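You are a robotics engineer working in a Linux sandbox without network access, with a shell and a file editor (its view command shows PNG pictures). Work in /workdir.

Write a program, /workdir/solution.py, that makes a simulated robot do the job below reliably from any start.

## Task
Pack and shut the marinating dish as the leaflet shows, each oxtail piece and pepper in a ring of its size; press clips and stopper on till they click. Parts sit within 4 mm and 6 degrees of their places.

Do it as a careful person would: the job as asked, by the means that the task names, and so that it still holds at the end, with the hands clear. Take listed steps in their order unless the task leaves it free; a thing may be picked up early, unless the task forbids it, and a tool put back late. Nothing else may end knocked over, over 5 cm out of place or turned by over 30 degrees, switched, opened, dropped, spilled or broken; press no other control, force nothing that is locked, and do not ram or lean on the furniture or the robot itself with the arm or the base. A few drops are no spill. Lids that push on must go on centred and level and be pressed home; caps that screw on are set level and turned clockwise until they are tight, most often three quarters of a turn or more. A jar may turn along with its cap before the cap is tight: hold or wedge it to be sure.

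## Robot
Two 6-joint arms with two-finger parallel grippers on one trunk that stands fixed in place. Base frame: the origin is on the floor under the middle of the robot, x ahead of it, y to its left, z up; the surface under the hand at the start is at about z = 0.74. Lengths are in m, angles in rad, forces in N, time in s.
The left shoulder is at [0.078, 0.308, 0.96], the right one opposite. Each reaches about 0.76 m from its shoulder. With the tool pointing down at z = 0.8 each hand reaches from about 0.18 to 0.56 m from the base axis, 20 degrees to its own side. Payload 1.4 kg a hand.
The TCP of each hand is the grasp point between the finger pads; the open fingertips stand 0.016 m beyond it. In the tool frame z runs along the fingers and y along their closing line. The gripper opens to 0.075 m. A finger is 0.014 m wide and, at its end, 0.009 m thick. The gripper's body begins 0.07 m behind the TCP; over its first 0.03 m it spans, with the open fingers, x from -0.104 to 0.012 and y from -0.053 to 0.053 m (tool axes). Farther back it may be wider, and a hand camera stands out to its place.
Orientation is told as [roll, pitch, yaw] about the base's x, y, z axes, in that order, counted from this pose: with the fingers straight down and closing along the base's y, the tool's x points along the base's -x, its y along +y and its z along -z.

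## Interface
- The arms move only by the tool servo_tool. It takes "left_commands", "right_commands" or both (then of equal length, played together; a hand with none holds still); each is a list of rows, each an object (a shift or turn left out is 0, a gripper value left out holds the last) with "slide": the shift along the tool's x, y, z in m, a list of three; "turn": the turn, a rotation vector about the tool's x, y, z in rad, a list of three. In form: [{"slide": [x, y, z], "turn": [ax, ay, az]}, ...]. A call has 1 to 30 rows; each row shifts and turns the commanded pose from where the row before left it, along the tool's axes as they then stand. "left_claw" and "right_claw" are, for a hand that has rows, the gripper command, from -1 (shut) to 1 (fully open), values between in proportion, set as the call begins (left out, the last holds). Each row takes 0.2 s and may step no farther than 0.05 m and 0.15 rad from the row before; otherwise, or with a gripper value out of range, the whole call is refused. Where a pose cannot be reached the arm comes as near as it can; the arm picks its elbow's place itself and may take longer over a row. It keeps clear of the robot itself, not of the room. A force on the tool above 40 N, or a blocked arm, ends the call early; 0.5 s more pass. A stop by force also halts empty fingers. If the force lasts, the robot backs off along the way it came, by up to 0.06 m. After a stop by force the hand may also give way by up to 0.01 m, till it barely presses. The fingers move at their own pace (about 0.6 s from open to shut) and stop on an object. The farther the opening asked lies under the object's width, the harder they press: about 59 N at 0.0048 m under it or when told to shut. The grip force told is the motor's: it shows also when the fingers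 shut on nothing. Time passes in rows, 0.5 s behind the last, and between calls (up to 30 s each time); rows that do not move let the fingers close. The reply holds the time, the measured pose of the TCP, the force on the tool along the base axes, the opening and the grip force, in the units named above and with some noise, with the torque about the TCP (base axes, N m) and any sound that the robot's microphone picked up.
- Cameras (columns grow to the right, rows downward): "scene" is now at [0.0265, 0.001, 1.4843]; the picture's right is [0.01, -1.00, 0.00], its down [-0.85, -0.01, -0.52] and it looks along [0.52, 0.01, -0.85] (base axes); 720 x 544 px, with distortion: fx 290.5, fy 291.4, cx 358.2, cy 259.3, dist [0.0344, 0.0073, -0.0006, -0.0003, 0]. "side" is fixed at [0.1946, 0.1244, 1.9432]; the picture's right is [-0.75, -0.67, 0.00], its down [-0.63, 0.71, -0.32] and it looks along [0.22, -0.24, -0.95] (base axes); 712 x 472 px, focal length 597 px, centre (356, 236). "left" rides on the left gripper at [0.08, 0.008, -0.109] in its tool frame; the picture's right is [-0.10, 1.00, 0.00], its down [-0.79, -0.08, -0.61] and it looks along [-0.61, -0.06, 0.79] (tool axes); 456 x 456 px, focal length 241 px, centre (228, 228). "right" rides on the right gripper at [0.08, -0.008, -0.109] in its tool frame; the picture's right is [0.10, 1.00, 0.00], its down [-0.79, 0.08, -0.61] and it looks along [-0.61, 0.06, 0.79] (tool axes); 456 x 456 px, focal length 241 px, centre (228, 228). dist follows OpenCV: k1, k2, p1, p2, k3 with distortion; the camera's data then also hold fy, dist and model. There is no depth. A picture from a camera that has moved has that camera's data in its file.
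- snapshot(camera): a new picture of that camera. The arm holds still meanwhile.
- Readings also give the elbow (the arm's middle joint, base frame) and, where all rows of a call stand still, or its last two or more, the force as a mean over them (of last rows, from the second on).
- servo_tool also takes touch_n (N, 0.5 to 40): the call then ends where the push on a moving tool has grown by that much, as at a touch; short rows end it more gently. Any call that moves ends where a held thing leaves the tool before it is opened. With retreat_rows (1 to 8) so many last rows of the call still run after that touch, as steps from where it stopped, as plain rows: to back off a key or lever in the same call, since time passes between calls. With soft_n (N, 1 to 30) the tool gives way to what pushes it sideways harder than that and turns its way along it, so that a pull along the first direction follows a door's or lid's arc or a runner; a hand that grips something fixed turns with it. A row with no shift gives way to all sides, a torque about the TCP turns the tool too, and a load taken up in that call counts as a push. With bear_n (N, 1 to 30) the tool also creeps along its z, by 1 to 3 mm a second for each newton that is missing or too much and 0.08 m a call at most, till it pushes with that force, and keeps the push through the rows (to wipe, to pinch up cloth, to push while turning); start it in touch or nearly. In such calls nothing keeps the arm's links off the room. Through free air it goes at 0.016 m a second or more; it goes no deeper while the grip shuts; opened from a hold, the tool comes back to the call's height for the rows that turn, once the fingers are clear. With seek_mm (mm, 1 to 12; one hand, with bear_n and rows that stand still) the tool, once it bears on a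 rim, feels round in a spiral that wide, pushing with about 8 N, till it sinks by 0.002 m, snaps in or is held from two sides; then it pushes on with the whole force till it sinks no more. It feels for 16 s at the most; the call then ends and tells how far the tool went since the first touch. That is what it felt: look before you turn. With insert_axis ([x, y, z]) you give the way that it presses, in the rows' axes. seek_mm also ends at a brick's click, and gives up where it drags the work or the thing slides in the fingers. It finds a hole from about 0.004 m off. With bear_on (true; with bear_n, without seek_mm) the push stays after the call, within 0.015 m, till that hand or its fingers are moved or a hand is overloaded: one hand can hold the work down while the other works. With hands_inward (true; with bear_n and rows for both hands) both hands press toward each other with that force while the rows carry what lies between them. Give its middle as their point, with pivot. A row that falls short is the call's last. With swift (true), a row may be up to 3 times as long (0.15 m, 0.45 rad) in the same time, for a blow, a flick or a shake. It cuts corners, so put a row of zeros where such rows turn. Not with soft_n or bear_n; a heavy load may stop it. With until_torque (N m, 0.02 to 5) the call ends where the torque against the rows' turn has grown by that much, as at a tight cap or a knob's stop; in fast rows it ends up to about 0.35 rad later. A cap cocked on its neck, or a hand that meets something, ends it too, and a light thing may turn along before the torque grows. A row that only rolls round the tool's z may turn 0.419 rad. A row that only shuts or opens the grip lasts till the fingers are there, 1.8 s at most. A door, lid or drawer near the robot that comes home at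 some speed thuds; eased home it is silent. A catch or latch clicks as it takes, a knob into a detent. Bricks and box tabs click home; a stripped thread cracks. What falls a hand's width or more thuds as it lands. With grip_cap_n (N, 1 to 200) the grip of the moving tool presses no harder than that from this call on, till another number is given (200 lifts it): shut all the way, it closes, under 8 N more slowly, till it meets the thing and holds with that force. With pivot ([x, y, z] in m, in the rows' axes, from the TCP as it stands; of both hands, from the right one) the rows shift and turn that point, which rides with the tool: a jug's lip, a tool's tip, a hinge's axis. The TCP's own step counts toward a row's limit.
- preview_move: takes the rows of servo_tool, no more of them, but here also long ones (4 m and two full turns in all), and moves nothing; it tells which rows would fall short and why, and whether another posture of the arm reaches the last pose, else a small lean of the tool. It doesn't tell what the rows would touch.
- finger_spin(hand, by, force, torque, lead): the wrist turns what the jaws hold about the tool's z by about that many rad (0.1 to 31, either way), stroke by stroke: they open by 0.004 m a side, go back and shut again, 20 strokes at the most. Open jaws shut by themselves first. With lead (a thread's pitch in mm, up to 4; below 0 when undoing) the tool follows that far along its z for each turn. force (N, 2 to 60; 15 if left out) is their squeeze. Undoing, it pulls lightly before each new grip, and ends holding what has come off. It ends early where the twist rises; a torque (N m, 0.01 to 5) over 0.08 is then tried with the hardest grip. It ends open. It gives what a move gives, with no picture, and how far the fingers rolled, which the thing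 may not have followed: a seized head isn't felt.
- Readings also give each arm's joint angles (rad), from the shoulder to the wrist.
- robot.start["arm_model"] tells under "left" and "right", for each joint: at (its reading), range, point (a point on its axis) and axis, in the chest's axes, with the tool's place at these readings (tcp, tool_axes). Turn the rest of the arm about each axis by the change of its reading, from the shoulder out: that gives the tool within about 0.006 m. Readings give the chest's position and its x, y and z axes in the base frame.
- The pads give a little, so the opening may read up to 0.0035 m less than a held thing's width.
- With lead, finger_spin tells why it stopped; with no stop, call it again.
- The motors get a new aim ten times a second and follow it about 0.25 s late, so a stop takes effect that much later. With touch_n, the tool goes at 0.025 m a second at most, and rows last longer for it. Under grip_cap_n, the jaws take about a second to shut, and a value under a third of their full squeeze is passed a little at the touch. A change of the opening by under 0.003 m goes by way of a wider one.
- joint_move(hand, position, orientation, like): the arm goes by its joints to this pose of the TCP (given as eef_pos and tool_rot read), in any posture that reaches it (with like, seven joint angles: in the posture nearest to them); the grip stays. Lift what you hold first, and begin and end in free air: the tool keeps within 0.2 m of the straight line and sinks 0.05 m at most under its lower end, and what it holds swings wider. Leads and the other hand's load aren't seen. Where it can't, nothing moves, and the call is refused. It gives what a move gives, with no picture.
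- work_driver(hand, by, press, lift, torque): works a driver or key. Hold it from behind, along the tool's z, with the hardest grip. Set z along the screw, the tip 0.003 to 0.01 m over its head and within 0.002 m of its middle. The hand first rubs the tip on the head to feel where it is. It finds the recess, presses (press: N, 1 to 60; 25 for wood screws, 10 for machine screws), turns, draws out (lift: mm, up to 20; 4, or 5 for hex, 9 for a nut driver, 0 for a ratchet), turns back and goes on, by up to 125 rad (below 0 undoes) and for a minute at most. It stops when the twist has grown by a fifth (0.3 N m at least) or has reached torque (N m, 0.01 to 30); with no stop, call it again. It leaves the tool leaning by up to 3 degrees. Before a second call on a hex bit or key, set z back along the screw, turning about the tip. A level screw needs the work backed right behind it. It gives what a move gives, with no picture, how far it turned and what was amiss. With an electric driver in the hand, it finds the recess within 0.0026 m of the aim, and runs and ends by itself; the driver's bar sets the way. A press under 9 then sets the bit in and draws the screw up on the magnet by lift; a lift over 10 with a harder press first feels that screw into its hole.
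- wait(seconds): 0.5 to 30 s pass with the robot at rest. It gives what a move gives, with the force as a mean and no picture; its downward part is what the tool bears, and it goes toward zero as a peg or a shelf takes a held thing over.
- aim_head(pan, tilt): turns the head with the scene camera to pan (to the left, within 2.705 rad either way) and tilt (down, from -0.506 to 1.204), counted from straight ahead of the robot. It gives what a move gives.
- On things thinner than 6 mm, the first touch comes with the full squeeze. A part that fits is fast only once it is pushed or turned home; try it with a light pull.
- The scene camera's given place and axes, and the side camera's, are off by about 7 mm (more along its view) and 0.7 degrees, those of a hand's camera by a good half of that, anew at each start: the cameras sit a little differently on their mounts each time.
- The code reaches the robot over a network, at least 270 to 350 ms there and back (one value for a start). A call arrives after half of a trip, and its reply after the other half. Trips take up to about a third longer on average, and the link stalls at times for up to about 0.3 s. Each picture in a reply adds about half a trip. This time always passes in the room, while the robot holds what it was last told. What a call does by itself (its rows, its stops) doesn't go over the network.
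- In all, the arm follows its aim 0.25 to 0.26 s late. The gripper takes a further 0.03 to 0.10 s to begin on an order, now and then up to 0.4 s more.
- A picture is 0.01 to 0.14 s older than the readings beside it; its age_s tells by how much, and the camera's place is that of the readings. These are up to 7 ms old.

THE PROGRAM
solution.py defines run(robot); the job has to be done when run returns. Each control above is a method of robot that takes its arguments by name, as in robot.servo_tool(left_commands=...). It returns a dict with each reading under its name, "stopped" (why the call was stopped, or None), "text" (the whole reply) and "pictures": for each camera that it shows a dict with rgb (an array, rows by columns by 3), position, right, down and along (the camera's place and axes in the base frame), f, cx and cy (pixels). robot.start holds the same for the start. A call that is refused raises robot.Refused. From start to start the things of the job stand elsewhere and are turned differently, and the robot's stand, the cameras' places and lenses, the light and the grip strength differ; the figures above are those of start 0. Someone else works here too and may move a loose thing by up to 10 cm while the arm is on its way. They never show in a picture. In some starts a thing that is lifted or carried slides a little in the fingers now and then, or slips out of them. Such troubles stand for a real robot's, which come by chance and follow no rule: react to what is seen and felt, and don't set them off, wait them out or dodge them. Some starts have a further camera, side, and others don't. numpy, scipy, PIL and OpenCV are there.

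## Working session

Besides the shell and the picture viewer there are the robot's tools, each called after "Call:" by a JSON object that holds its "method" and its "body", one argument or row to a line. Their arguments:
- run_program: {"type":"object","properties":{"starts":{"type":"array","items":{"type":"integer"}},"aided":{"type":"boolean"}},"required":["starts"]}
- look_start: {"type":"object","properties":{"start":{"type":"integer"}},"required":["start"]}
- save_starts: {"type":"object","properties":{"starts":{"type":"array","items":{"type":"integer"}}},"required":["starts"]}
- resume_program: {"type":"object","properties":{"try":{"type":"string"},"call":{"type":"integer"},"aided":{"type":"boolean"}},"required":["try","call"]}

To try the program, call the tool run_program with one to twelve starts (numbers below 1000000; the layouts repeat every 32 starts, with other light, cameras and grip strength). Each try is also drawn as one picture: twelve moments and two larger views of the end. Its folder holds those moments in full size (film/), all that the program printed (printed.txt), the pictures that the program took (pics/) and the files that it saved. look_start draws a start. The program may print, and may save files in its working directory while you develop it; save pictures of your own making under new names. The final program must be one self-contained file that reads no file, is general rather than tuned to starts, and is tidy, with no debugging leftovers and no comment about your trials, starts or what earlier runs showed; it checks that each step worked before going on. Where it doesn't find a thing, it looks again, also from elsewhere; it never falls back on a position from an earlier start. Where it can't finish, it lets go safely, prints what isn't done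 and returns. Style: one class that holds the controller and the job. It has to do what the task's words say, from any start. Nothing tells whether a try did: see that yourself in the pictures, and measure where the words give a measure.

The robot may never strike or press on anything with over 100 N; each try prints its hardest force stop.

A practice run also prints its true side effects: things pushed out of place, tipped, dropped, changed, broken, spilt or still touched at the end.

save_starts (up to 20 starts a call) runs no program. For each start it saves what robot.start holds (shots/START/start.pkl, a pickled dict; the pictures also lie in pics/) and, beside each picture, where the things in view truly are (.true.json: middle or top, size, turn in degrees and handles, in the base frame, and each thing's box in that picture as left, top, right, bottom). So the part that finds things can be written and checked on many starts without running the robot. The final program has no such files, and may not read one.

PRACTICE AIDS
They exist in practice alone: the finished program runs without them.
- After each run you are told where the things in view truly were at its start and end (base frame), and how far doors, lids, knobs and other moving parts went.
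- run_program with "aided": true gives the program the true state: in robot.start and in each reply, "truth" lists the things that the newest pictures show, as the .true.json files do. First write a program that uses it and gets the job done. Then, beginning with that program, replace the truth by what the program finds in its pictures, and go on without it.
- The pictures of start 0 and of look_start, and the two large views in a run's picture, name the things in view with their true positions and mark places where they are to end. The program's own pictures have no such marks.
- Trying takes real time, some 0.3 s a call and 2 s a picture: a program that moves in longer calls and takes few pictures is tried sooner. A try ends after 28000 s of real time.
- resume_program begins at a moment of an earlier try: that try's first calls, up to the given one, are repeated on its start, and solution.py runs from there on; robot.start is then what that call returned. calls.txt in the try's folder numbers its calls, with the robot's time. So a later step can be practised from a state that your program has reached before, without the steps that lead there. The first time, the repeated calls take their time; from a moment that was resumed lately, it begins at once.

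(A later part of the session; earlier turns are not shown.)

```bash
cd /workdir/dev; cat src/e_job.py | tail -n +291
```

```text
        while apart(before := self.tool(hand), goal) > 0.005 and force < 28:
            way = (goal - before)[:3, 3] * (1, 1, 0)
            q = self.joints(hand, shift(*-way) @ goal)
            aim = q + lag + give(hand, q) @ way * force / np.linalg.norm(way)
            self.lead(hand, [aim])
            force += 2 if apart(self.tool(hand), goal) > apart(before, goal) - 0.002 else 0
        self.glide(hand, [self.tool(hand)], end_lag=lag)
        moved = self.tool(hand) @ np.linalg.inv(start) @ dish.pose
        self.slid = self.slid @ np.linalg.solve(dish.pose, upright(*moved[:2, 3], dish.pose[2, 3], heading(moved)))
        self.update(dish, moved)
        if not any(clip.seat for clip in self.all(CLIP)):
            carry.thing.seat = None

    def settle(self, carry):
        """Set a thing down in the middle of its seat; only while it rests does a picture tell well how far off it is."""
        hand = carry.hand
        goal, start = self.take_aim(carry, 0.009), 0.011
        for leeway in (0.0014, 0.0018, 0.0024, np.inf):
            if self.touch_down(hand, goal, start) > 0.016:
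                raise Setback("the " + carry.thing.kind.name + " does not go down")
            miss = (self.take_aim(carry, 0.009, resting=True) - self.tool(hand))[:3, 3] * (1, 1, 0)
            if np.linalg.norm(miss) < leeway:
                return
            goal, start = shift(*miss * min(1, 0.004 / np.linalg.norm(miss))) @ self.tool(hand), 0.0035

    def insert(self, carry, goal):
        """Lead the rack or the lid past the dish's rim; where it catches, the torque tells on which side."""
        hand, depth, lid = carry.hand, carry.site.depth, carry.thing.kind is LID
        through = -0.004 if lid else depth - 0.016
        for sway in (0, 0, 3, 5):
            self.lower(hand, goal, (depth + 0.024, depth + 0.012))
            lag, free = self.lag(hand), self.state[hand + "_torque"]
            height = self.lower(hand, goal, (through,))
            x, y, _ = np.subtract(self.state[hand + "_torque"], free)
            if height > through + 0.008 and sway:
                self.push(hand, goal, lag, 3, sway)
                height = self.lower(hand, goal, (through,))
            if height < through + 0.008:
                break
            goal = shift(*np.array([y, -x]) * (0.0015 if lid else 0.0025) / (math.hypot(x, y) + 0.01)) @ goal
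        if lid:
            self.push(hand, goal, lag, 3, 2)
            self.push(hand, goal, lag, 12)
        elif height > through + 0.008 or self.lower(hand, goal, (0.024,)) > 0.033 or self.touch_down(hand, goal) > 0.013:
            raise Setback("the rack does not go in")

    def clicked(self):
        return self.heard.rfind("snap") > self.heard.rfind("pop")

    def click(self, carry, goal):
        """Lead a clip or the stopper in by sight, and press till it clicks."""
        hand, depth, self.heard = carry.hand, carry.site.depth, ""

        def aim(nudge):
            return shift(*carry.site.pose()[:3, :2] @ nudge) @ self.take_aim(carry, 0.004)

        for nudge in NUDGES:
            self.lower(hand, goal, (depth + 0.015, depth + 0.006))
            goal = aim(nudge)
            if apart(goal, self.tool(hand)) > 0.0015:
                self.lower(hand, goal, (depth + 0.003,))
            lag = self.lag(hand)
            if self.lower(hand, goal, (depth - 0.008,)) < depth - 0.003 and not self.clicked():
                goal = aim(nudge)
                self.lower(hand, goal, (-0.003,))
                for force, sway in ((4, 0), (3, 2), (3, 3.5), (12, 0)):
                    if not self.clicked():
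                        self.push(hand, goal, lag, force, sway)
            if self.clicked():
                carry.thing.seat = carry.site
                return self.glide(hand, [self.tool(hand)], end_lag=lag)
            self.straight(hand, shift(z=depth + 0.022) @ goal, 0.01, end_lag=lag)
        raise Setback("the " + carry.thing.kind.name + " does not click")

    def put(self, carry):
        hand, site, kind = carry.hand, carry.site, carry.thing.kind
        if carry.slide is not None:
            self.drag(carry)
        elif kind in FOOD + (RACK,) and self.nearly_on(carry.thing, site):
            self.lift(hand, 0.018)
            self.settle(carry)
        elif not site.final:
            self.touch_down(hand, self.bring(carry))
        elif kind in FOOD:
            self.lower(hand, self.bring(carry), (site.depth + 0.005, 0.017))
            self.settle(carry)
        else:
            (self.insert if kind in FLAT else self.click)(carry, self.bring(carry))
        self.stand(carry.thing, site.pose() @ turn(2, heading(self.held(hand)) - heading(site.pose())))
        return self.release(hand)

    def correct(self, carry, tool):
        """Take the thing again just as it was let go, and move it by as much as it is off its seat."""
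        hand, thing, site = carry.hand, carry.thing, carry.site.pose()
        seat = site @ turn(2, self.spin_on(site, thing))
        gap, _ = self.opening(carry, tool)
        self.travel(hand, self.above(hand, tool, gap, self.rise(thing.pose), [thing]), gap)
        self.close_on(carry, tool, gap, np.linalg.solve(tool, thing.pose))
        self.touch_down(hand, seat @ np.linalg.inv(self.arms[hand].in_hand), 0.004)
        self.stand(thing, seat)
        return self.release(hand)

    # ------------------------------------------------------------ checking

    def host_in_view(self, hand, host, view=None, near=None, points=None):
        """A picture of the host and its pose in it; if the given picture will not do, others are taken."""
        views = []
        while len(views) < 3:
            if view is None:
                whole = apply(self.one(DISH).pose, box(0, 0, 140, 82, 45, 45))
                view = self.go_and_look(hand, whole if points is None or views else points, views, near=near)
            pose = self.locate(view, host)
            if pose is not None:
                self.update(host, pose)
                return view, pose
            views, view = views + [view], None
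        raise Setback("the " + host.kind.name + " is not where it was seen")

    @staticmethod
    def spin_on(seat, thing):
        """The turn on the seat that is nearest to the thing's heading among those that leave it well placed."""
        turned = heading(thing.pose) - heading(seat)
        return turned if thing.kind.turns == ANY else turned - wrap(turned, math.pi)

    def measure(self, view, host_pose, thing, site):
        """How far the thing is from its site in this picture, as a step in the site's axes; None if it is not seen."""
        place, spin = host_pose @ site.offset, turn(2, self.spin_on(site.pose(), thing))
        known, thing.pose = thing.pose, place @ spin
        pose = self.locate(view, thing, 0.015, free=True)
        thing.pose = known
        if pose is None:
            return None
        miss = between(place @ spin, pose)
        self.stand(thing, site.pose() @ spin @ upright(miss[0], miss[1], 0, miss[5]))
        return miss

    @staticmethod
    def sits(kind, miss, leeway):
        highest = miss[2] + abs(miss[3]) * 0.078 + abs(miss[4]) * 0.12
        off = np.linalg.norm(miss[:2])
        if kind is LID:
            return off < 0.0032 and highest < 0.0045
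        return off < leeway if kind in FOOD else off + 0.04 * abs(miss[5]) < leeway and highest < 0.009

    def confirm(self, carry, tool):
        """Look where the thing has come to rest, and set it right if need be; it is done only once it is on its seat."""
        hand, thing, site, kind = carry.hand, carry.thing, carry.site, carry.thing.kind
        if kind in CLICKING and not self.clicked():     # its click is the proof, unless it was heard to pop off since
            thing.seat = None
        if kind in CLICKING or thing.seat or not site.final:
            return
        for may_correct in (True, True, True, False):
            eye = self.tool(hand) @ self.arms[hand].mount
            steep = kind in FOOD and apart(eye, thing.pose) < math.tan(26 * DEG) * (eye[2, 3] - thing.pose[2, 3] - 0.03)
            points = apply(thing.pose, thing.hull()) if kind in FOOD else None
            view, host_pose = self.host_in_view(hand, site.host, self.look(hand) if steep else None, points=points)
            miss = self.measure(view, host_pose, thing, site)
            if miss is None:
                raise Setback("the " + kind.name + " is not where it was put", thing)
            leeway = min((2.0 if kind is RACK else 1.8) + 0.4 * thing.tries, 3.4) * MM
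            thing.seat, thing.tries = site if self.sits(kind, miss, leeway) else None, thing.tries + 1
            if thing.seat or kind is LID or not may_correct or np.linalg.norm(miss[:2]) > 0.008:
                return
            tool = self.correct(carry, tool)

    def inspect(self, kinds):
        """Look whether these things are all still on their seats; those that are not count as loose again."""
        things = self.all(*kinds)
        host = things[0].seat.host
        hand = min(SIDE, key=lambda hand: np.linalg.norm(host.pose[:3, 3] - SHOULDER[hand]))
        self.park(OTHER[hand])
        view, host_pose = self.host_in_view(hand, host)
        for thing in things:
            miss = self.measure(view, host_pose, thing, thing.seat)
            if miss is None or not self.sits(thing.kind, miss, 3.0 * MM):
                miss = self.measure(*self.host_in_view(hand, host, points=apply(thing.pose, thing.hull())), thing, thing.seat)
                if miss is None or not self.sits(thing.kind, miss, 3.2 * MM):
                    free = np.isfinite(self.direct(thing, thing.seat, self.options(thing, thing.pose)).cost)
                    thing.seat = None if free or miss is None or not self.sits(thing.kind, miss, 5 * MM) else thing.seat
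        return all(thing.seat for thing in things)

    # ------------------------------------------------------------ the job

    def let_go(self):
        """Free both hands: what is still held goes back to where it came from."""
        for hand, arm in self.arms.items():
            if arm.holds and self.gap(hand) < arm.held_gap - 0.008:
                self.things.remove(arm.holds)
                arm.holds = None
            if thing := arm.holds:
                back = thing.pose @ np.linalg.inv(arm.in_hand)
                if apart(self.tool(hand), back) > 0.02 and not thing.seat:
                    self.straight(hand, shift(z=np.clip(0.87 - self.tool(hand)[2, 3], 0, 0.07)) @ self.tool(hand), end_lag=0)
                    self.travel(hand, shift(z=self.rise(thing.pose)) @ back)
                if not thing.seat:
                    self.touch_down(hand, back)
                self.release(hand)
            elif self.tool(hand)[2, 3] < 0.85:
                self.drive(hand, [], 3, gap=self.gap(hand) + 0.008)
                self.straight(hand, shift(z=min(0.07, 0.87 - self.tool(hand)[2, 3])) @ self.tool(hand))

    def to_do(self):
        """The leaflet's steps that are not done, each with its empty seats."""
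        def empty(kind, offset):
            return not any(thing.seat and apart(thing.seat.offset, offset) < 0.01 for thing in self.all(kind))

        steps = [(kind, host, [offset for offset in offsets if empty(kind, offset)], depth) for kind, host, offsets, depth in STEPS]
        return [entry for entry in steps if entry[2]]

    def advance(self):
        """Make the next move of the job; False once all is done."""
        if not self.to_do():
            return False
        kind, host, offsets, depth = self.to_do()[0]
        if kind is LID and not self.food_checked:
            self.food_checked = self.inspect(FOOD)
            return True
        self.scan(OXTAIL if kind in OXTAIL else (kind,))
        if not self.loose(kind):
            raise Setback("a " + kind.name + " is not to be seen")
        for hand, arm in self.arms.items():
            if not arm.calibrated and (hand == "left" or kind is not RACK):
                self.calibrate(hand)
        host, middle = self.one(host), np.eye(4)
        if host.kind is RACK:       # the rack has some play: food goes halfway between its ring and where that belongs
            seat = host.seat.pose()
            middle = step(between(host.pose, seat @ turn(2, self.spin_on(seat, host))) / 2)
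        carry = self.plan(self.loose(kind), [Site(host, middle @ offset, depth, True) for offset in offsets])
        if not self.arms[carry.hand].calibrated:
            self.calibrate(carry.hand)
            return True
        self.park(OTHER[carry.hand])
        if self.grasp(carry):
            self.confirm(carry, self.put(carry))
        return True

    def attempt(self, *moves):
        """The result of the last of these moves, or None if one of them meets with a setback."""
        try:
            return [move() for move in moves][-1]
        except (Setback, self.robot.Refused) as setback:
            print("Setback:", setback.args[0])
            self.shunned += [(hand, self.tool(hand)) for hand, arm in self.arms.items() if not arm.parked]
            self.things = [thing for thing in self.things if thing.seat or thing not in setback.args[1:]]
            return None

    def run(self):
        self.call("aim_head", pan=-0.12, tilt=1.0)
        busy, idle, most = None, 0, 0
        while busy is not False and idle < PATIENCE:
            busy = self.attempt(self.advance) if busy else self.attempt(self.let_go, self.survey, self.advance)
            seated = sum(thing.seat is not None for thing in self.things)
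            idle, most = 0 if seated > most else idle + 1, max(most, seated)
        self.attempt(self.let_go)
        for hand in SIDE:
            self.attempt(lambda: self.park(hand))
        missing = ", ".join(f"{len(offsets)} x {kind.name}" for kind, _, offsets, _ in self.to_do())
        print("Not done: " + missing if missing else "The dish is packed and shut.")


def run(robot):
    DishPacker(robot).run()
```

```bash
cd /workdir/dev; cat src/d_survey.py; cat pdev.py wrap.py
```

```text
    # ------------------------------------------------------------ knowing where things are

    def all(self, *kinds):
        return [thing for thing in self.things if thing.kind in kinds]

    def loose(self, *kinds):
        return [thing for thing in self.all(*kinds) if not thing.seat]

    def one(self, kind):
        if not self.all(kind):
            raise Setback("the " + kind.name + " is not to be seen")
        return self.all(kind)[0]

    def stand(self, thing, pose):
        """Note a thing's new pose; what is seated on it goes along."""
        for other in self.things:
            if other.seat and other.seat.host is thing:
                self.stand(other, pose @ np.linalg.solve(thing.pose, other.pose))
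        thing.pose = upright(*pose[:3, 3], heading(pose))

    def update(self, thing, pose):
        """Note a thing's new place on its level; what it is seated on goes along too."""
        pose = upright(*pose[:2, 3], thing.pose[2, 3], heading(pose))
        if thing.seat:
            self.update(thing.seat.host, pose @ np.linalg.solve(thing.pose, thing.seat.host.pose))
        else:
            self.stand(thing, pose)

    def grounds(self, kind):
        """What a thing of this kind may stand on, highest first: (pose, half length, half width)."""
        out = [(lid.pose @ shift(z=LID_TOP * MM), 0.125, 0.082) for lid in self.all(LID) if kind not in (LID, RACK, TRAY)]
        for dish in self.all(DISH):
            if kind in (LID, RACK):
                out.append((dish.pose @ shift(z=(RIM - 4) * MM), 0.125, 0.082))
            elif kind is not TRAY:
                out.append((dish.pose @ shift(z=(FLOOR + PLATE) * MM), 0.121, 0.078))
        return out + [(tray.pose @ shift(z=0.004), 0.115, 0.072) for tray in self.all(TRAY) if kind is not TRAY]

    def spot(self, view, kinds):
        """The things of these kinds that the picture shows, best first; those that are known stay as they are."""
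        kind, height = kinds[-1], kinds[-1].patch[1] * MM
        dish = self.all(DISH)
        found = []
        for unlike, size, pose in patches(kind, view, TABLE):
            if kinds == OXTAIL:
                unlike = min(unlike, max(0.3, unlike - 0.35))
            pixel = view.pixels(pose[:3, 3] + (0, 0, height))
            if unlike > 0.6 or not -0.8 < pose[1, 3] < 0.58:
                continue
            same = [thing for thing in self.all(*kinds)
                    if np.linalg.norm((view.on_level(pixel, thing.pose[2, 3] + height) - thing.pose[:3, 3])[:2]) < 0.024]
            for ground, half_x, half_y in self.grounds(kind):
                point = view.on_level(pixel, ground[2, 3] + height) - (0, 0, height)
                if (np.abs(apply(np.linalg.inv(ground), point)[:2]) < (half_x, half_y)).all():
                    pose = upright(*point, heading(pose))
                    if kind is RACK and self.in_dish(pose) and abs(math.sin(heading(pose) - heading(ground))) < 0.15:
                        pose = dish[0].pose @ shift(z=FLOOR * MM)
                    break
            far = max(0.0, apart(pose, dish[0].pose) - 0.45) if dish else 0.0
            found.append((0.0, same[0]) if same else (unlike + 3 * far, Thing(kind, pose, size)))
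        return [thing for _, thing in sorted(found, key=lambda entry: entry[0]) if not thing.seat]

    def restock(self, view, kinds, everywhere=True):
        """Bring the list of loose things of these kinds up to date; the head's picture shows nearly all of the table."""
        wanted = sum(COUNT[kind] for kind in kinds) - len(self.all(*kinds)) + len(self.loose(*kinds))
        if wanted:
            old, seen = self.loose(*kinds), self.spot(view, kinds)
            kept = list(dict.fromkeys(seen + old if everywhere else old + seen))[:wanted]
            self.things = [thing for thing in self.things if thing not in old] + kept
            for thing in kept:
                if thing not in old and thing.kind in (LID, TRAY):
                    turns = np.arange(0, 180, 3) if thing.kind is LID else np.arange(-9, 10, 3)
                    guess = search(thing.kind, view, thing.pose, 0.009, turns * DEG, 0.003)
                    thing.pose = fit(thing.kind, view, guess, [0.01, 0.01, 1e-4, 1e-4, 1e-4, 0.1], (3, 2)).pose
            self.rank_oxtail()

    def rank_oxtail(self):
        """Of the pieces whose size no hand has seen from close by, the smallest are taken for the small ones."""
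        small = COUNT[SMALL] - sum(not thing.size for thing in self.all(SMALL))
        for rank, thing in enumerate(sorted((t for t in self.all(*OXTAIL) if t.size), key=lambda t: t.size)):
            thing.kind = SMALL if rank < small else LARGE

    def find_dish(self, view):
        clear = view.hidden.copy()
        for thing in self.loose(LID, TRAY):
            if thing.pose[2, 3] < TABLE + 0.03:
                view.hide(apply(thing.pose, thing.hull()))
        known = self.all(DISH)
        if known:
            guess = search(DISH, view, known[0].pose, 0.16, np.arange(-40, 41, 5) * DEG, 0.008)
        else:
            guess = search(DISH, view, upright(0.42, -0.1, TABLE), 0.32, np.arange(0, 180, 7.5) * DEG, 0.012)
        guess = search(DISH, view, guess, 0.012, np.arange(-6, 7, 2) * DEG, 0.002)
        sight = fit(DISH, view, guess, [0.01, 0.01, 1e-4, 1e-4, 1e-4, 0.1], (3, 2))
        view.hidden = clear
        if sight.support < 0.5:
            return
        if not known:
            self.things.append(Thing(DISH, sight.pose))
        elif apart(sight.pose, known[0].pose) > 0.014 or abs(wrap(heading(sight.pose) - heading(known[0].pose))) > 4 * DEG:
            self.update(known[0], sight.pose)

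    def hide_leaflets(self, view):
        for block in self.leaflets:
            face = apply(block.pose, [(-0.05, y, z) for y in (-0.215, 0.215) for z in (-0.15, 0.15)])
            if view.local(face)[:, 2].min() > 0.02:
                view.hide(face)

    def survey(self):
        """Park both arms and see with the head's camera where everything is."""
        for hand in SIDE:
            self.park(hand)
        picture = self.call("snapshot", camera="scene")["pictures"]["scene"]
        view = View(picture, camera_of(picture))
        self.leaflets = self.leaflets or [Block(shift(*foot) @ turn(1, 31 * DEG) @ shift(0.05, 0, 0.15), np.array([0.05, 0.21, 0.15]))
                                          for foot in leaflet_feet(view)]
        self.hide_leaflets(view)
        first = not self.all(DISH)
        if not first:
            self.find_dish(view)
        for kind in (TRAY, RACK, LID):
            self.restock(view, (kind,))
        if first:
            self.find_dish(view)
        for kinds in ((PEPPER,), OXTAIL, (CLIP,), (STOPPER,)):
            self.restock(view, kinds)
        if self.things:
            span = np.vstack([apply(thing.pose, thing.hull()) for thing in self.things])[:, 1]
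            self.flanks = [Block(shift(0.6, y, TABLE), np.array([0.42, 0.3, 0.11]))
                           for y in (max(span.max(), 0.3) + 0.42, min(span.min(), -0.5) - 0.42)]
        return view

    def scan(self, kinds):
        """Go over the table with the hands' cameras till all things of these kinds are found."""
        def missing():
            return len(self.all(*kinds)) < sum(COUNT[kind] for kind in kinds)

        if missing():
            self.survey()
        for x, y in ((x, y) for x in (0.19, 0.4, 0.6) for y in (-0.28, -0.08, -0.48, 0.12, 0.32)):
            hand = "right" if y < 0 else "left"
            if missing() and self.arms[hand].calibrated:
                self.park(OTHER[hand])
                try:
                    view = self.go_and_look(hand, box(x / MM, y / MM, 60, 110, TABLE / MM, TABLE / MM))
                except Setback:
                    continue
                self.hide_leaflets(view)
                self.restock(view, kinds, everywhere=False)

    def in_dish(self, pose):
        return any((np.abs(between(dish.pose, pose)[:2]) < (0.125, 0.082)).all() for dish in self.all(DISH))

    def guise(self, thing, alone=False):
        """How the thing looks now: behind glass the rack is known by its rings, and parts that are joined are seen as one."""
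        parts = [(thing, thing.kind.layers)]
        for rack in self.all(RACK):
            if rack.seat and thing.kind in (RACK, DISH) and not alone:
                parts = [(rack, [RING_WALLS]), (self.one(DISH), DISH.layers)]
            elif thing is rack and self.in_dish(rack.pose) and rack.pose[2, 3] < TABLE + 0.04:
                parts = [(rack, [RING_WALLS])]
        if thing.kind is LID and thing.seat:
            parts += [(part, part.kind.layers) for part in self.all(DISH) + self.all(CLIP) if part.seat or part.kind is DISH]
        layers, holes = {}, None
        for part, shown in parts:
            place = np.linalg.solve(thing.pose, part.pose)
            for colour, least, solids in shown:
                layers.setdefault((colour, least if colour != "glass" else 0.05), []).extend(apply(place, s) for s in solids)
            holes = holes if part.kind.holes is None else apply(place, part.kind.holes)
        return replace(thing.kind, layers=[(*key, solids) for key, solids in layers.items()], holes=holes)

    def unobstructed(self, view, thing):
        """The picture without the pixels where other things are in front of this one."""
        view = copy.copy(view)
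        view.hidden = view.hidden.copy()
        for arm in self.arms.values():
            if arm.holds not in (None, thing) and arm.holds.kind is not LID:
                view.hide(apply(view.tool @ arm.in_hand, arm.holds.hull()))
        for food in self.all(*FOOD) if thing.kind in (RACK, DISH) else ():
            if food.seat:
                view.hide(apply(food.pose, food.hull()))
        return view

    def locate(self, view, thing, span=0.024, free=False):
        """The thing's pose in a hand's picture, or None if it is not within about that span of where it should be."""
        kind, looks, view = thing.kind, self.guise(thing), self.unobstructed(view, thing)
        if kind in FLAT:
            spread = [0.01, 0.01, 0.012, 0.1, 0.1, 0.1] if free else [0.01, 0.01, 0.002, 0.01, 0.01, span * 4]
        else:
            spread = [0.01, 0.01, 0.001, 0.005, 0.005, 0.3 if kind.swing else 1e-4]
        yaws = np.linspace(-1, 1, 7 if kind.swing else 1) * kind.swing * (min(span / 0.024, 1) if kind in FLAT else 1)
        guesses = [search(looks, view, thing.pose, span, YAWS if kind in OXTAIL else yaws, min(0.003, span / 3))]
        if kind in OXTAIL:
            guesses = [search(looks, view, guesses[0] @ turn(2, yaw), 0.008, yaws[1::2], 0.002) for yaw in YAWS[::2]]
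        reaches = (3, 2, 2) if span < 0.005 else (6, 5, 3, 2, 2) if kind in FLAT else (5, 3, 2)
        sights = [fit(looks, view, guess, spread, reaches) for guess in guesses]
        sight = max(sights, key=lambda s: s.contrast + 0.02 * (not thing.size) * math.cos(heading(s.pose) - heading(thing.pose)))
        blur = np.sqrt(np.diag(np.linalg.inv(sight.weight + np.diag(np.power(spread, -2.0))))[:2]).max()
        least_seen, most_blur = (0.08, 0.003) if kind in FLAT else (0.5, 0.002)
        return sight.pose if sight.support > 0.45 and sight.seen > least_seen and blur < most_blur else None

    def look_closely(self, view, thing, span=0.024):
        """Bring a loose thing's pose up to date from a hand's picture, and tell the size of oxtail by its curry."""
        for _, size, pose in patches(LARGE, view, thing.pose[2, 3]) if thing.size and thing.kind in OXTAIL else ():
            whole = view.shows(view.pixels(apply(pose, lathe((size / 2 / MM + 5, 32))))).all()
            if thing.size and whole and size > 0.025 and apart(pose, thing.pose) < 0.028:
                thing.kind, thing.pose, thing.size = LARGE if size > 0.041 else SMALL, pose, 0.0
                self.rank_oxtail()
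        pose = self.locate(view, thing, span)
        if pose is not None:
            self.update(thing, pose)
        return pose
def tp(t):
    P=tpose(t);return P@turn(2,math.pi/2) if kindof(t) in (CLIP,LARGE,SMALL) else P
_fit=fit;_last=[None];_all=[]
def fit(*a,**k):
    _last[0]=_fit(*a,**k);_all.append(_last[0]);return _last[0]
def f1(x): return '['+' '.join('%.1f'%v for v in np.ravel(x))+']'
class Dev(DishPacker):
    def note(s,*a):
        s.f.write(f"{len(s.robot.log)-1} {s.state['time_s']:.0f}s "+' '.join(map(str,a))+'\n');s.f.flush()
    def true(s,kind,pose):
        c=[t for t in s.robot.truth or [] if kindof(t) is kind or (kind in OXTAIL and kindof(t) in OXTAIL)]
        t=min(c,key=lambda t:apart(tp(t),pose)) if c else None
        return t if t and apart(tp(t),pose)<.08 else None
    def err(s,kind,pose):
        t=s.true(kind,pose)
        if not t: return ''
        return 'err'+f1(np.r_[(pose[:3,3]-tp(t)[:3,3])/MM,wrap(heading(pose)-heading(tp(t)),2*math.pi if kind in OXTAIL else math.pi)/DEG])+(' WRONGSIZE' if kindof(t) is not kind else '')
    def rel(s,c):
        TP=s.held(c.hand) if s.arms[c.hand].holds else c.thing.pose
        t=s.true(c.thing.kind,TP);h=c.site.host and s.true(c.site.host.kind,c.site.host.pose)
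        if not(t and h): return ''
        H=tp(h);H=H@turn(2,math.pi*round(wrap(heading(c.site.host.pose)-heading(H))/math.pi))
        e=between(H@c.site.offset@turn(2,c.spin),tp(t));y=wrap(heading(tp(t))-heading(H@c.site.offset@turn(2,c.spin)),math.pi)
        P=np.linalg.solve(H@c.site.offset@turn(2,c.spin),tp(t))
        return 'TRUE'+f1(np.r_[P[:3,3]/MM,y/DEG])+f" tilt {t['tilt']}"+(' EST'+f1(np.linalg.solve(c.site.pose()@turn(2,c.spin),TP)[:3,3]/MM))
    def call(s,name,**k):
        r=super().call(name,**k)
        if r.get('heard') or r.get('stopped') or 'out of reach' in r['text'] or 'would meet' in r['text']: s.note('  !!',r.get('heard',''),r.get('stopped') or '',*[l[:200] for l in r['text'].split('\n') if 'reach' in l or 'would meet' in l])
        return r
    def look(s,h):
        v=super().look(h);s.robot.log[-1][1].update(camera_pose=v.camera,tool=v.tool,hidden=np.packbits(v.hidden),tag='',items=[]);v.items=s.robot.log[-1][1]['items'];return v
    def sg(s):
        g=_last[0];return f'sup {g.support:.2f} c{g.contrast:.2f} seen {g.seen:.2f} h{g.holes}'
    def locate(s,view,thing,*a,**k):
        _all.clear();p=super().locate(view,thing,*a,**k);_last[0]=next((g for g in _all if g.pose is p),None) or max(_all,key=lambda g:g.contrast);q=_last[0].pose
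        if hasattr(view,'items'): view.items.append((thing.kind.name,q))
        s.note('   locate',thing.kind.name,'NONE' if p is None else '',s.sg(),'moved',f1(mmdeg(between(thing.pose,q))),s.err(thing.kind,q));return p
    def check_hold(s,h,view,**k):
        arm=s.arms[h];b=arm.in_hand.copy();super().check_hold(h,view,**k);q=view.tool@arm.in_hand;view.items.append((arm.holds.kind.name,q))
        s.note('   hold',s.sg(),'gap %.1f'%(s.gap(h)/MM),'moved',f1(mmdeg(between(b,arm.in_hand))),s.err(arm.holds.kind,q))
    def calibrate(s,h):
        super().calibrate(h);s.note('calibrated',h,f1(s.arms[h].errors[:6]/DEG),f1(mmdeg(s.arms[h].errors[6:12])),f1(mmdeg(s.arms[h].errors[12:18])))
    def survey(s):
        v=super().survey();s.note('survey',len(s.things),' '.join(f'{t.kind.name[:4]}{s.err(t.kind,t.pose)[3:]}' for t in s.things if not t.seat and t.kind is not TRAY));return v
    def plan(s,*a):
        t=_tm.process_time();c=super().plan(*a);g=c.grip
        s.note('PLAN',c.thing.kind.name,f1(c.thing.pose[:3,3]/MM),c.hand,'seat' if c.site.final else 'REST',f1(c.site.pose()[:3,3]/MM),f'cost {c.cost:.1f} w{g.width} face {c.facing/DEG:.0f} tilt {c.tilt/DEG:.0f} spin {c.spin/DEG:.0f}',f'skew {g.skew/DEG:.0f} roll {g.roll/DEG:.0f}' if g.plain else '','SLIDE'+f1(mmdeg(between(s.one(DISH).pose,c.slide))) if c.slide is not None else '','cpu %.1f'%(_tm.process_time()-t));return c
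    def st(s,h): return f"F{f1(s.state[h+'_contact_force'])} M{f1(np.array(s.state[h+'_torque'][:2])*10)} lag{f1((s.arms[h].aim[:3,3]-s.reading(h)[:3,3])/MM)}"
    def lower(s,h,goal,heights,**k):
        m=super().lower(h,goal,heights,**k);s.note('  lower',f1(np.array(heights)/MM),'at',f1((s.tool(h)-goal)[:3,3]/MM),s.st(h));return m
    def push(s,h,goal,lag,*a,**k):
        r=super().push(h,goal,lag,*a,**k);s.note('  push',a,'at',f1((s.tool(h)-goal)[:3,3]/MM),f1(mmdeg(between(goal,s.tool(h)))[3:]),s.st(h));return r
    def touch_down(s,h,goal,*a):
        n=len(s.robot.log);r=super().touch_down(h,goal,*a);s.note('  touch',len(s.robot.log)-n,'at',f1((s.tool(h)-goal)[:3,3]/MM),s.st(h));return r
    def lead(s,h,aims):
        super().lead(h,aims)
        if len(aims)==1: s.note('  lead',f1(s.tool(h)[:3,3]/MM),s.st(h))
    def grasp(s,c):
        r=super().grasp(c);s.note(' take',r,'gap %.1f'%(s.gap(c.hand)/MM));return r
    def take_aim(s,c,*a,**k):
        g=super().take_aim(c,*a,**k);s.note('  aim: tool off',f1(mmdeg(between(g,s.tool(c.hand)))),'world',f1((s.tool(c.hand)-g)[:3,3]/MM),s.rel(c));return g
    def sits(s,kind,miss,l):
        r=super().sits(kind,miss,l);s.note('  sits',kind.name,r,f1(mmdeg(miss)));return r
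    def advance(s):
        _os.makedirs('states',exist_ok=True);open(f'states/{len(s.robot.log)-1}.pkl','wb').write(dump_state(s));return super().advance()
    def correct(s,c,t):
        s.note(' CORRECT',c.thing.kind.name,s.rel(c));return super().correct(c,t)
    def confirm(s,c,t):
        try: super().confirm(c,t)
        finally: s.note(' CONFIRM',c.thing.kind.name,bool(c.thing.seat),s.rel(c))
_init=Setback.__init__
def run(robot):
    r=Logged(robot)
    if RESUME:
        r.start=dict(r.start,pictures={h:dict(position=[0,0,0],right=[1,0,0],down=[0,1,0],along=[0,0,1]) for h in SIDE});r.log+=[('pad',{},{})]*RESUME[0]
        for k,v in RESUME[2].items(): r.start.setdefault(k,v)
    s=Dev(r);s.f=open('notes.txt','w')
    if RESUME: load_state(s,_b64.b64decode(RESUME[1]))
    def init(e,*a): _init(e,*a);s.note('SETBACK',a[0])
    Setback.__init__=init
    try: s.probe() if hasattr(s,'probe') else s.run()
    finally:
        r.log[0]=('start',{},dict(r.log[0][2],pictures={n:dict(p,rgb=cv2.imencode('.jpg',p['rgb'])[1]) for n,p in r.log[0][2]['pictures'].items() if 'rgb' in p}))
        r.save();s.note('END')
import pickle as _pk, time as _tm
np.set_printoptions(precision=3,suppress=True,linewidth=170)
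KINDS={'clip':CLIP,'dish':DISH,'rack':RACK,'lid':LID,'pepper':PEPPER,'small':SMALL,'large':LARGE,'stopper':STOPPER}
def kindof(t): return next((v for k,v in KINDS.items() if k in t['name']),None)
def tpose(t): return upright(*t['centre'][:2],t['foot_top_z'][0],t['yaw']*DEG)
def mmdeg(x): return np.r_[x[:3]/MM,x[3:6]/DEG].round(1)
class Logged:
    def __init__(s,robot):
        s.r=robot;s.start=robot.start;s.Refused=robot.Refused;s.log=[('start',{},dict(robot.start))];s.truth=robot.start.get('truth');s.notes=[]
    def __getattr__(s,name):
        def f(**kw):
            r=getattr(s.r,name)(**kw);s.log.append((name,kw,dict(r,pictures={n:dict(p,rgb=cv2.imencode('.jpg',p['rgb'],[cv2.IMWRITE_JPEG_QUALITY,97,cv2.IMWRITE_JPEG_SAMPLING_FACTOR,cv2.IMWRITE_JPEG_SAMPLING_FACTOR_444])[1]) for n,p in r.get('pictures',{}).items()})))
            if r.get('truth') and r.get('pictures'): s.truth=r['truth']
            return r
        return f
    def save(s): _pk.dump(s.log,open('log.pkl','wb'))
import io as _io, base64 as _b64, os as _os
def _globals():
    ks=[DISH,RACK,LID,TRAY,PEPPER,SMALL,LARGE,CLIP,STOPPER];G={k.name:k for k in ks}
    for i,st in enumerate(_STEPS0):
        for j,o in enumerate(st[2]): G[f'seat{i}_{j}']=o
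    for c in (Thing,Site,Arm,Block): G[c.__name__]=c
    return G
_STEPS0=list(STEPS)
def dump_state(s):
    ids={id(v):k for k,v in _globals().items()}
    def enc(o,memo):
        if id(o) in ids: return ('G',ids[id(o)])
        if isinstance(o,(Thing,Site,Arm,Block)):
            if id(o) in memo: return ('R',memo[id(o)])
            memo[id(o)]=n=len(memo);return ('O',type(o).__name__,n,{k:enc(v,memo) for k,v in vars(o).items()})
        if isinstance(o,(list,tuple)): return ('L' if isinstance(o,list) else 'T',[enc(v,memo) for v in o])
        if isinstance(o,dict): return ('D',{k:enc(v,memo) for k,v in o.items()})
        return ('A',o.tolist()) if isinstance(o,np.ndarray) else ('V',o.item() if isinstance(o,np.generic) else o)
    return _pk.dumps(enc({k:v for k,v in vars(s).items() if k not in ('robot','state','f')},{}))
def load_state(s,b):
    G=_globals();memo={}
    def dec(o):
        t=o[0]
        if t=='G': return G[o[1]]
        if t=='R': return memo[o[1]]
        if t=='O':
            x=memo[o[2]]=object.__new__(G[o[1]]);vars(x).update({k:dec(v) for k,v in o[3].items()});return x
        if t in 'LT': return (list if t=='L' else tuple)(dec(v) for v in o[1])
        if t=='D': return {k:dec(v) for k,v in o[1].items()}
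        return np.array(o[1]) if t=='A' else o[1]
    vars(s).update(dec(_pk.loads(b)))
RESUME=None
```

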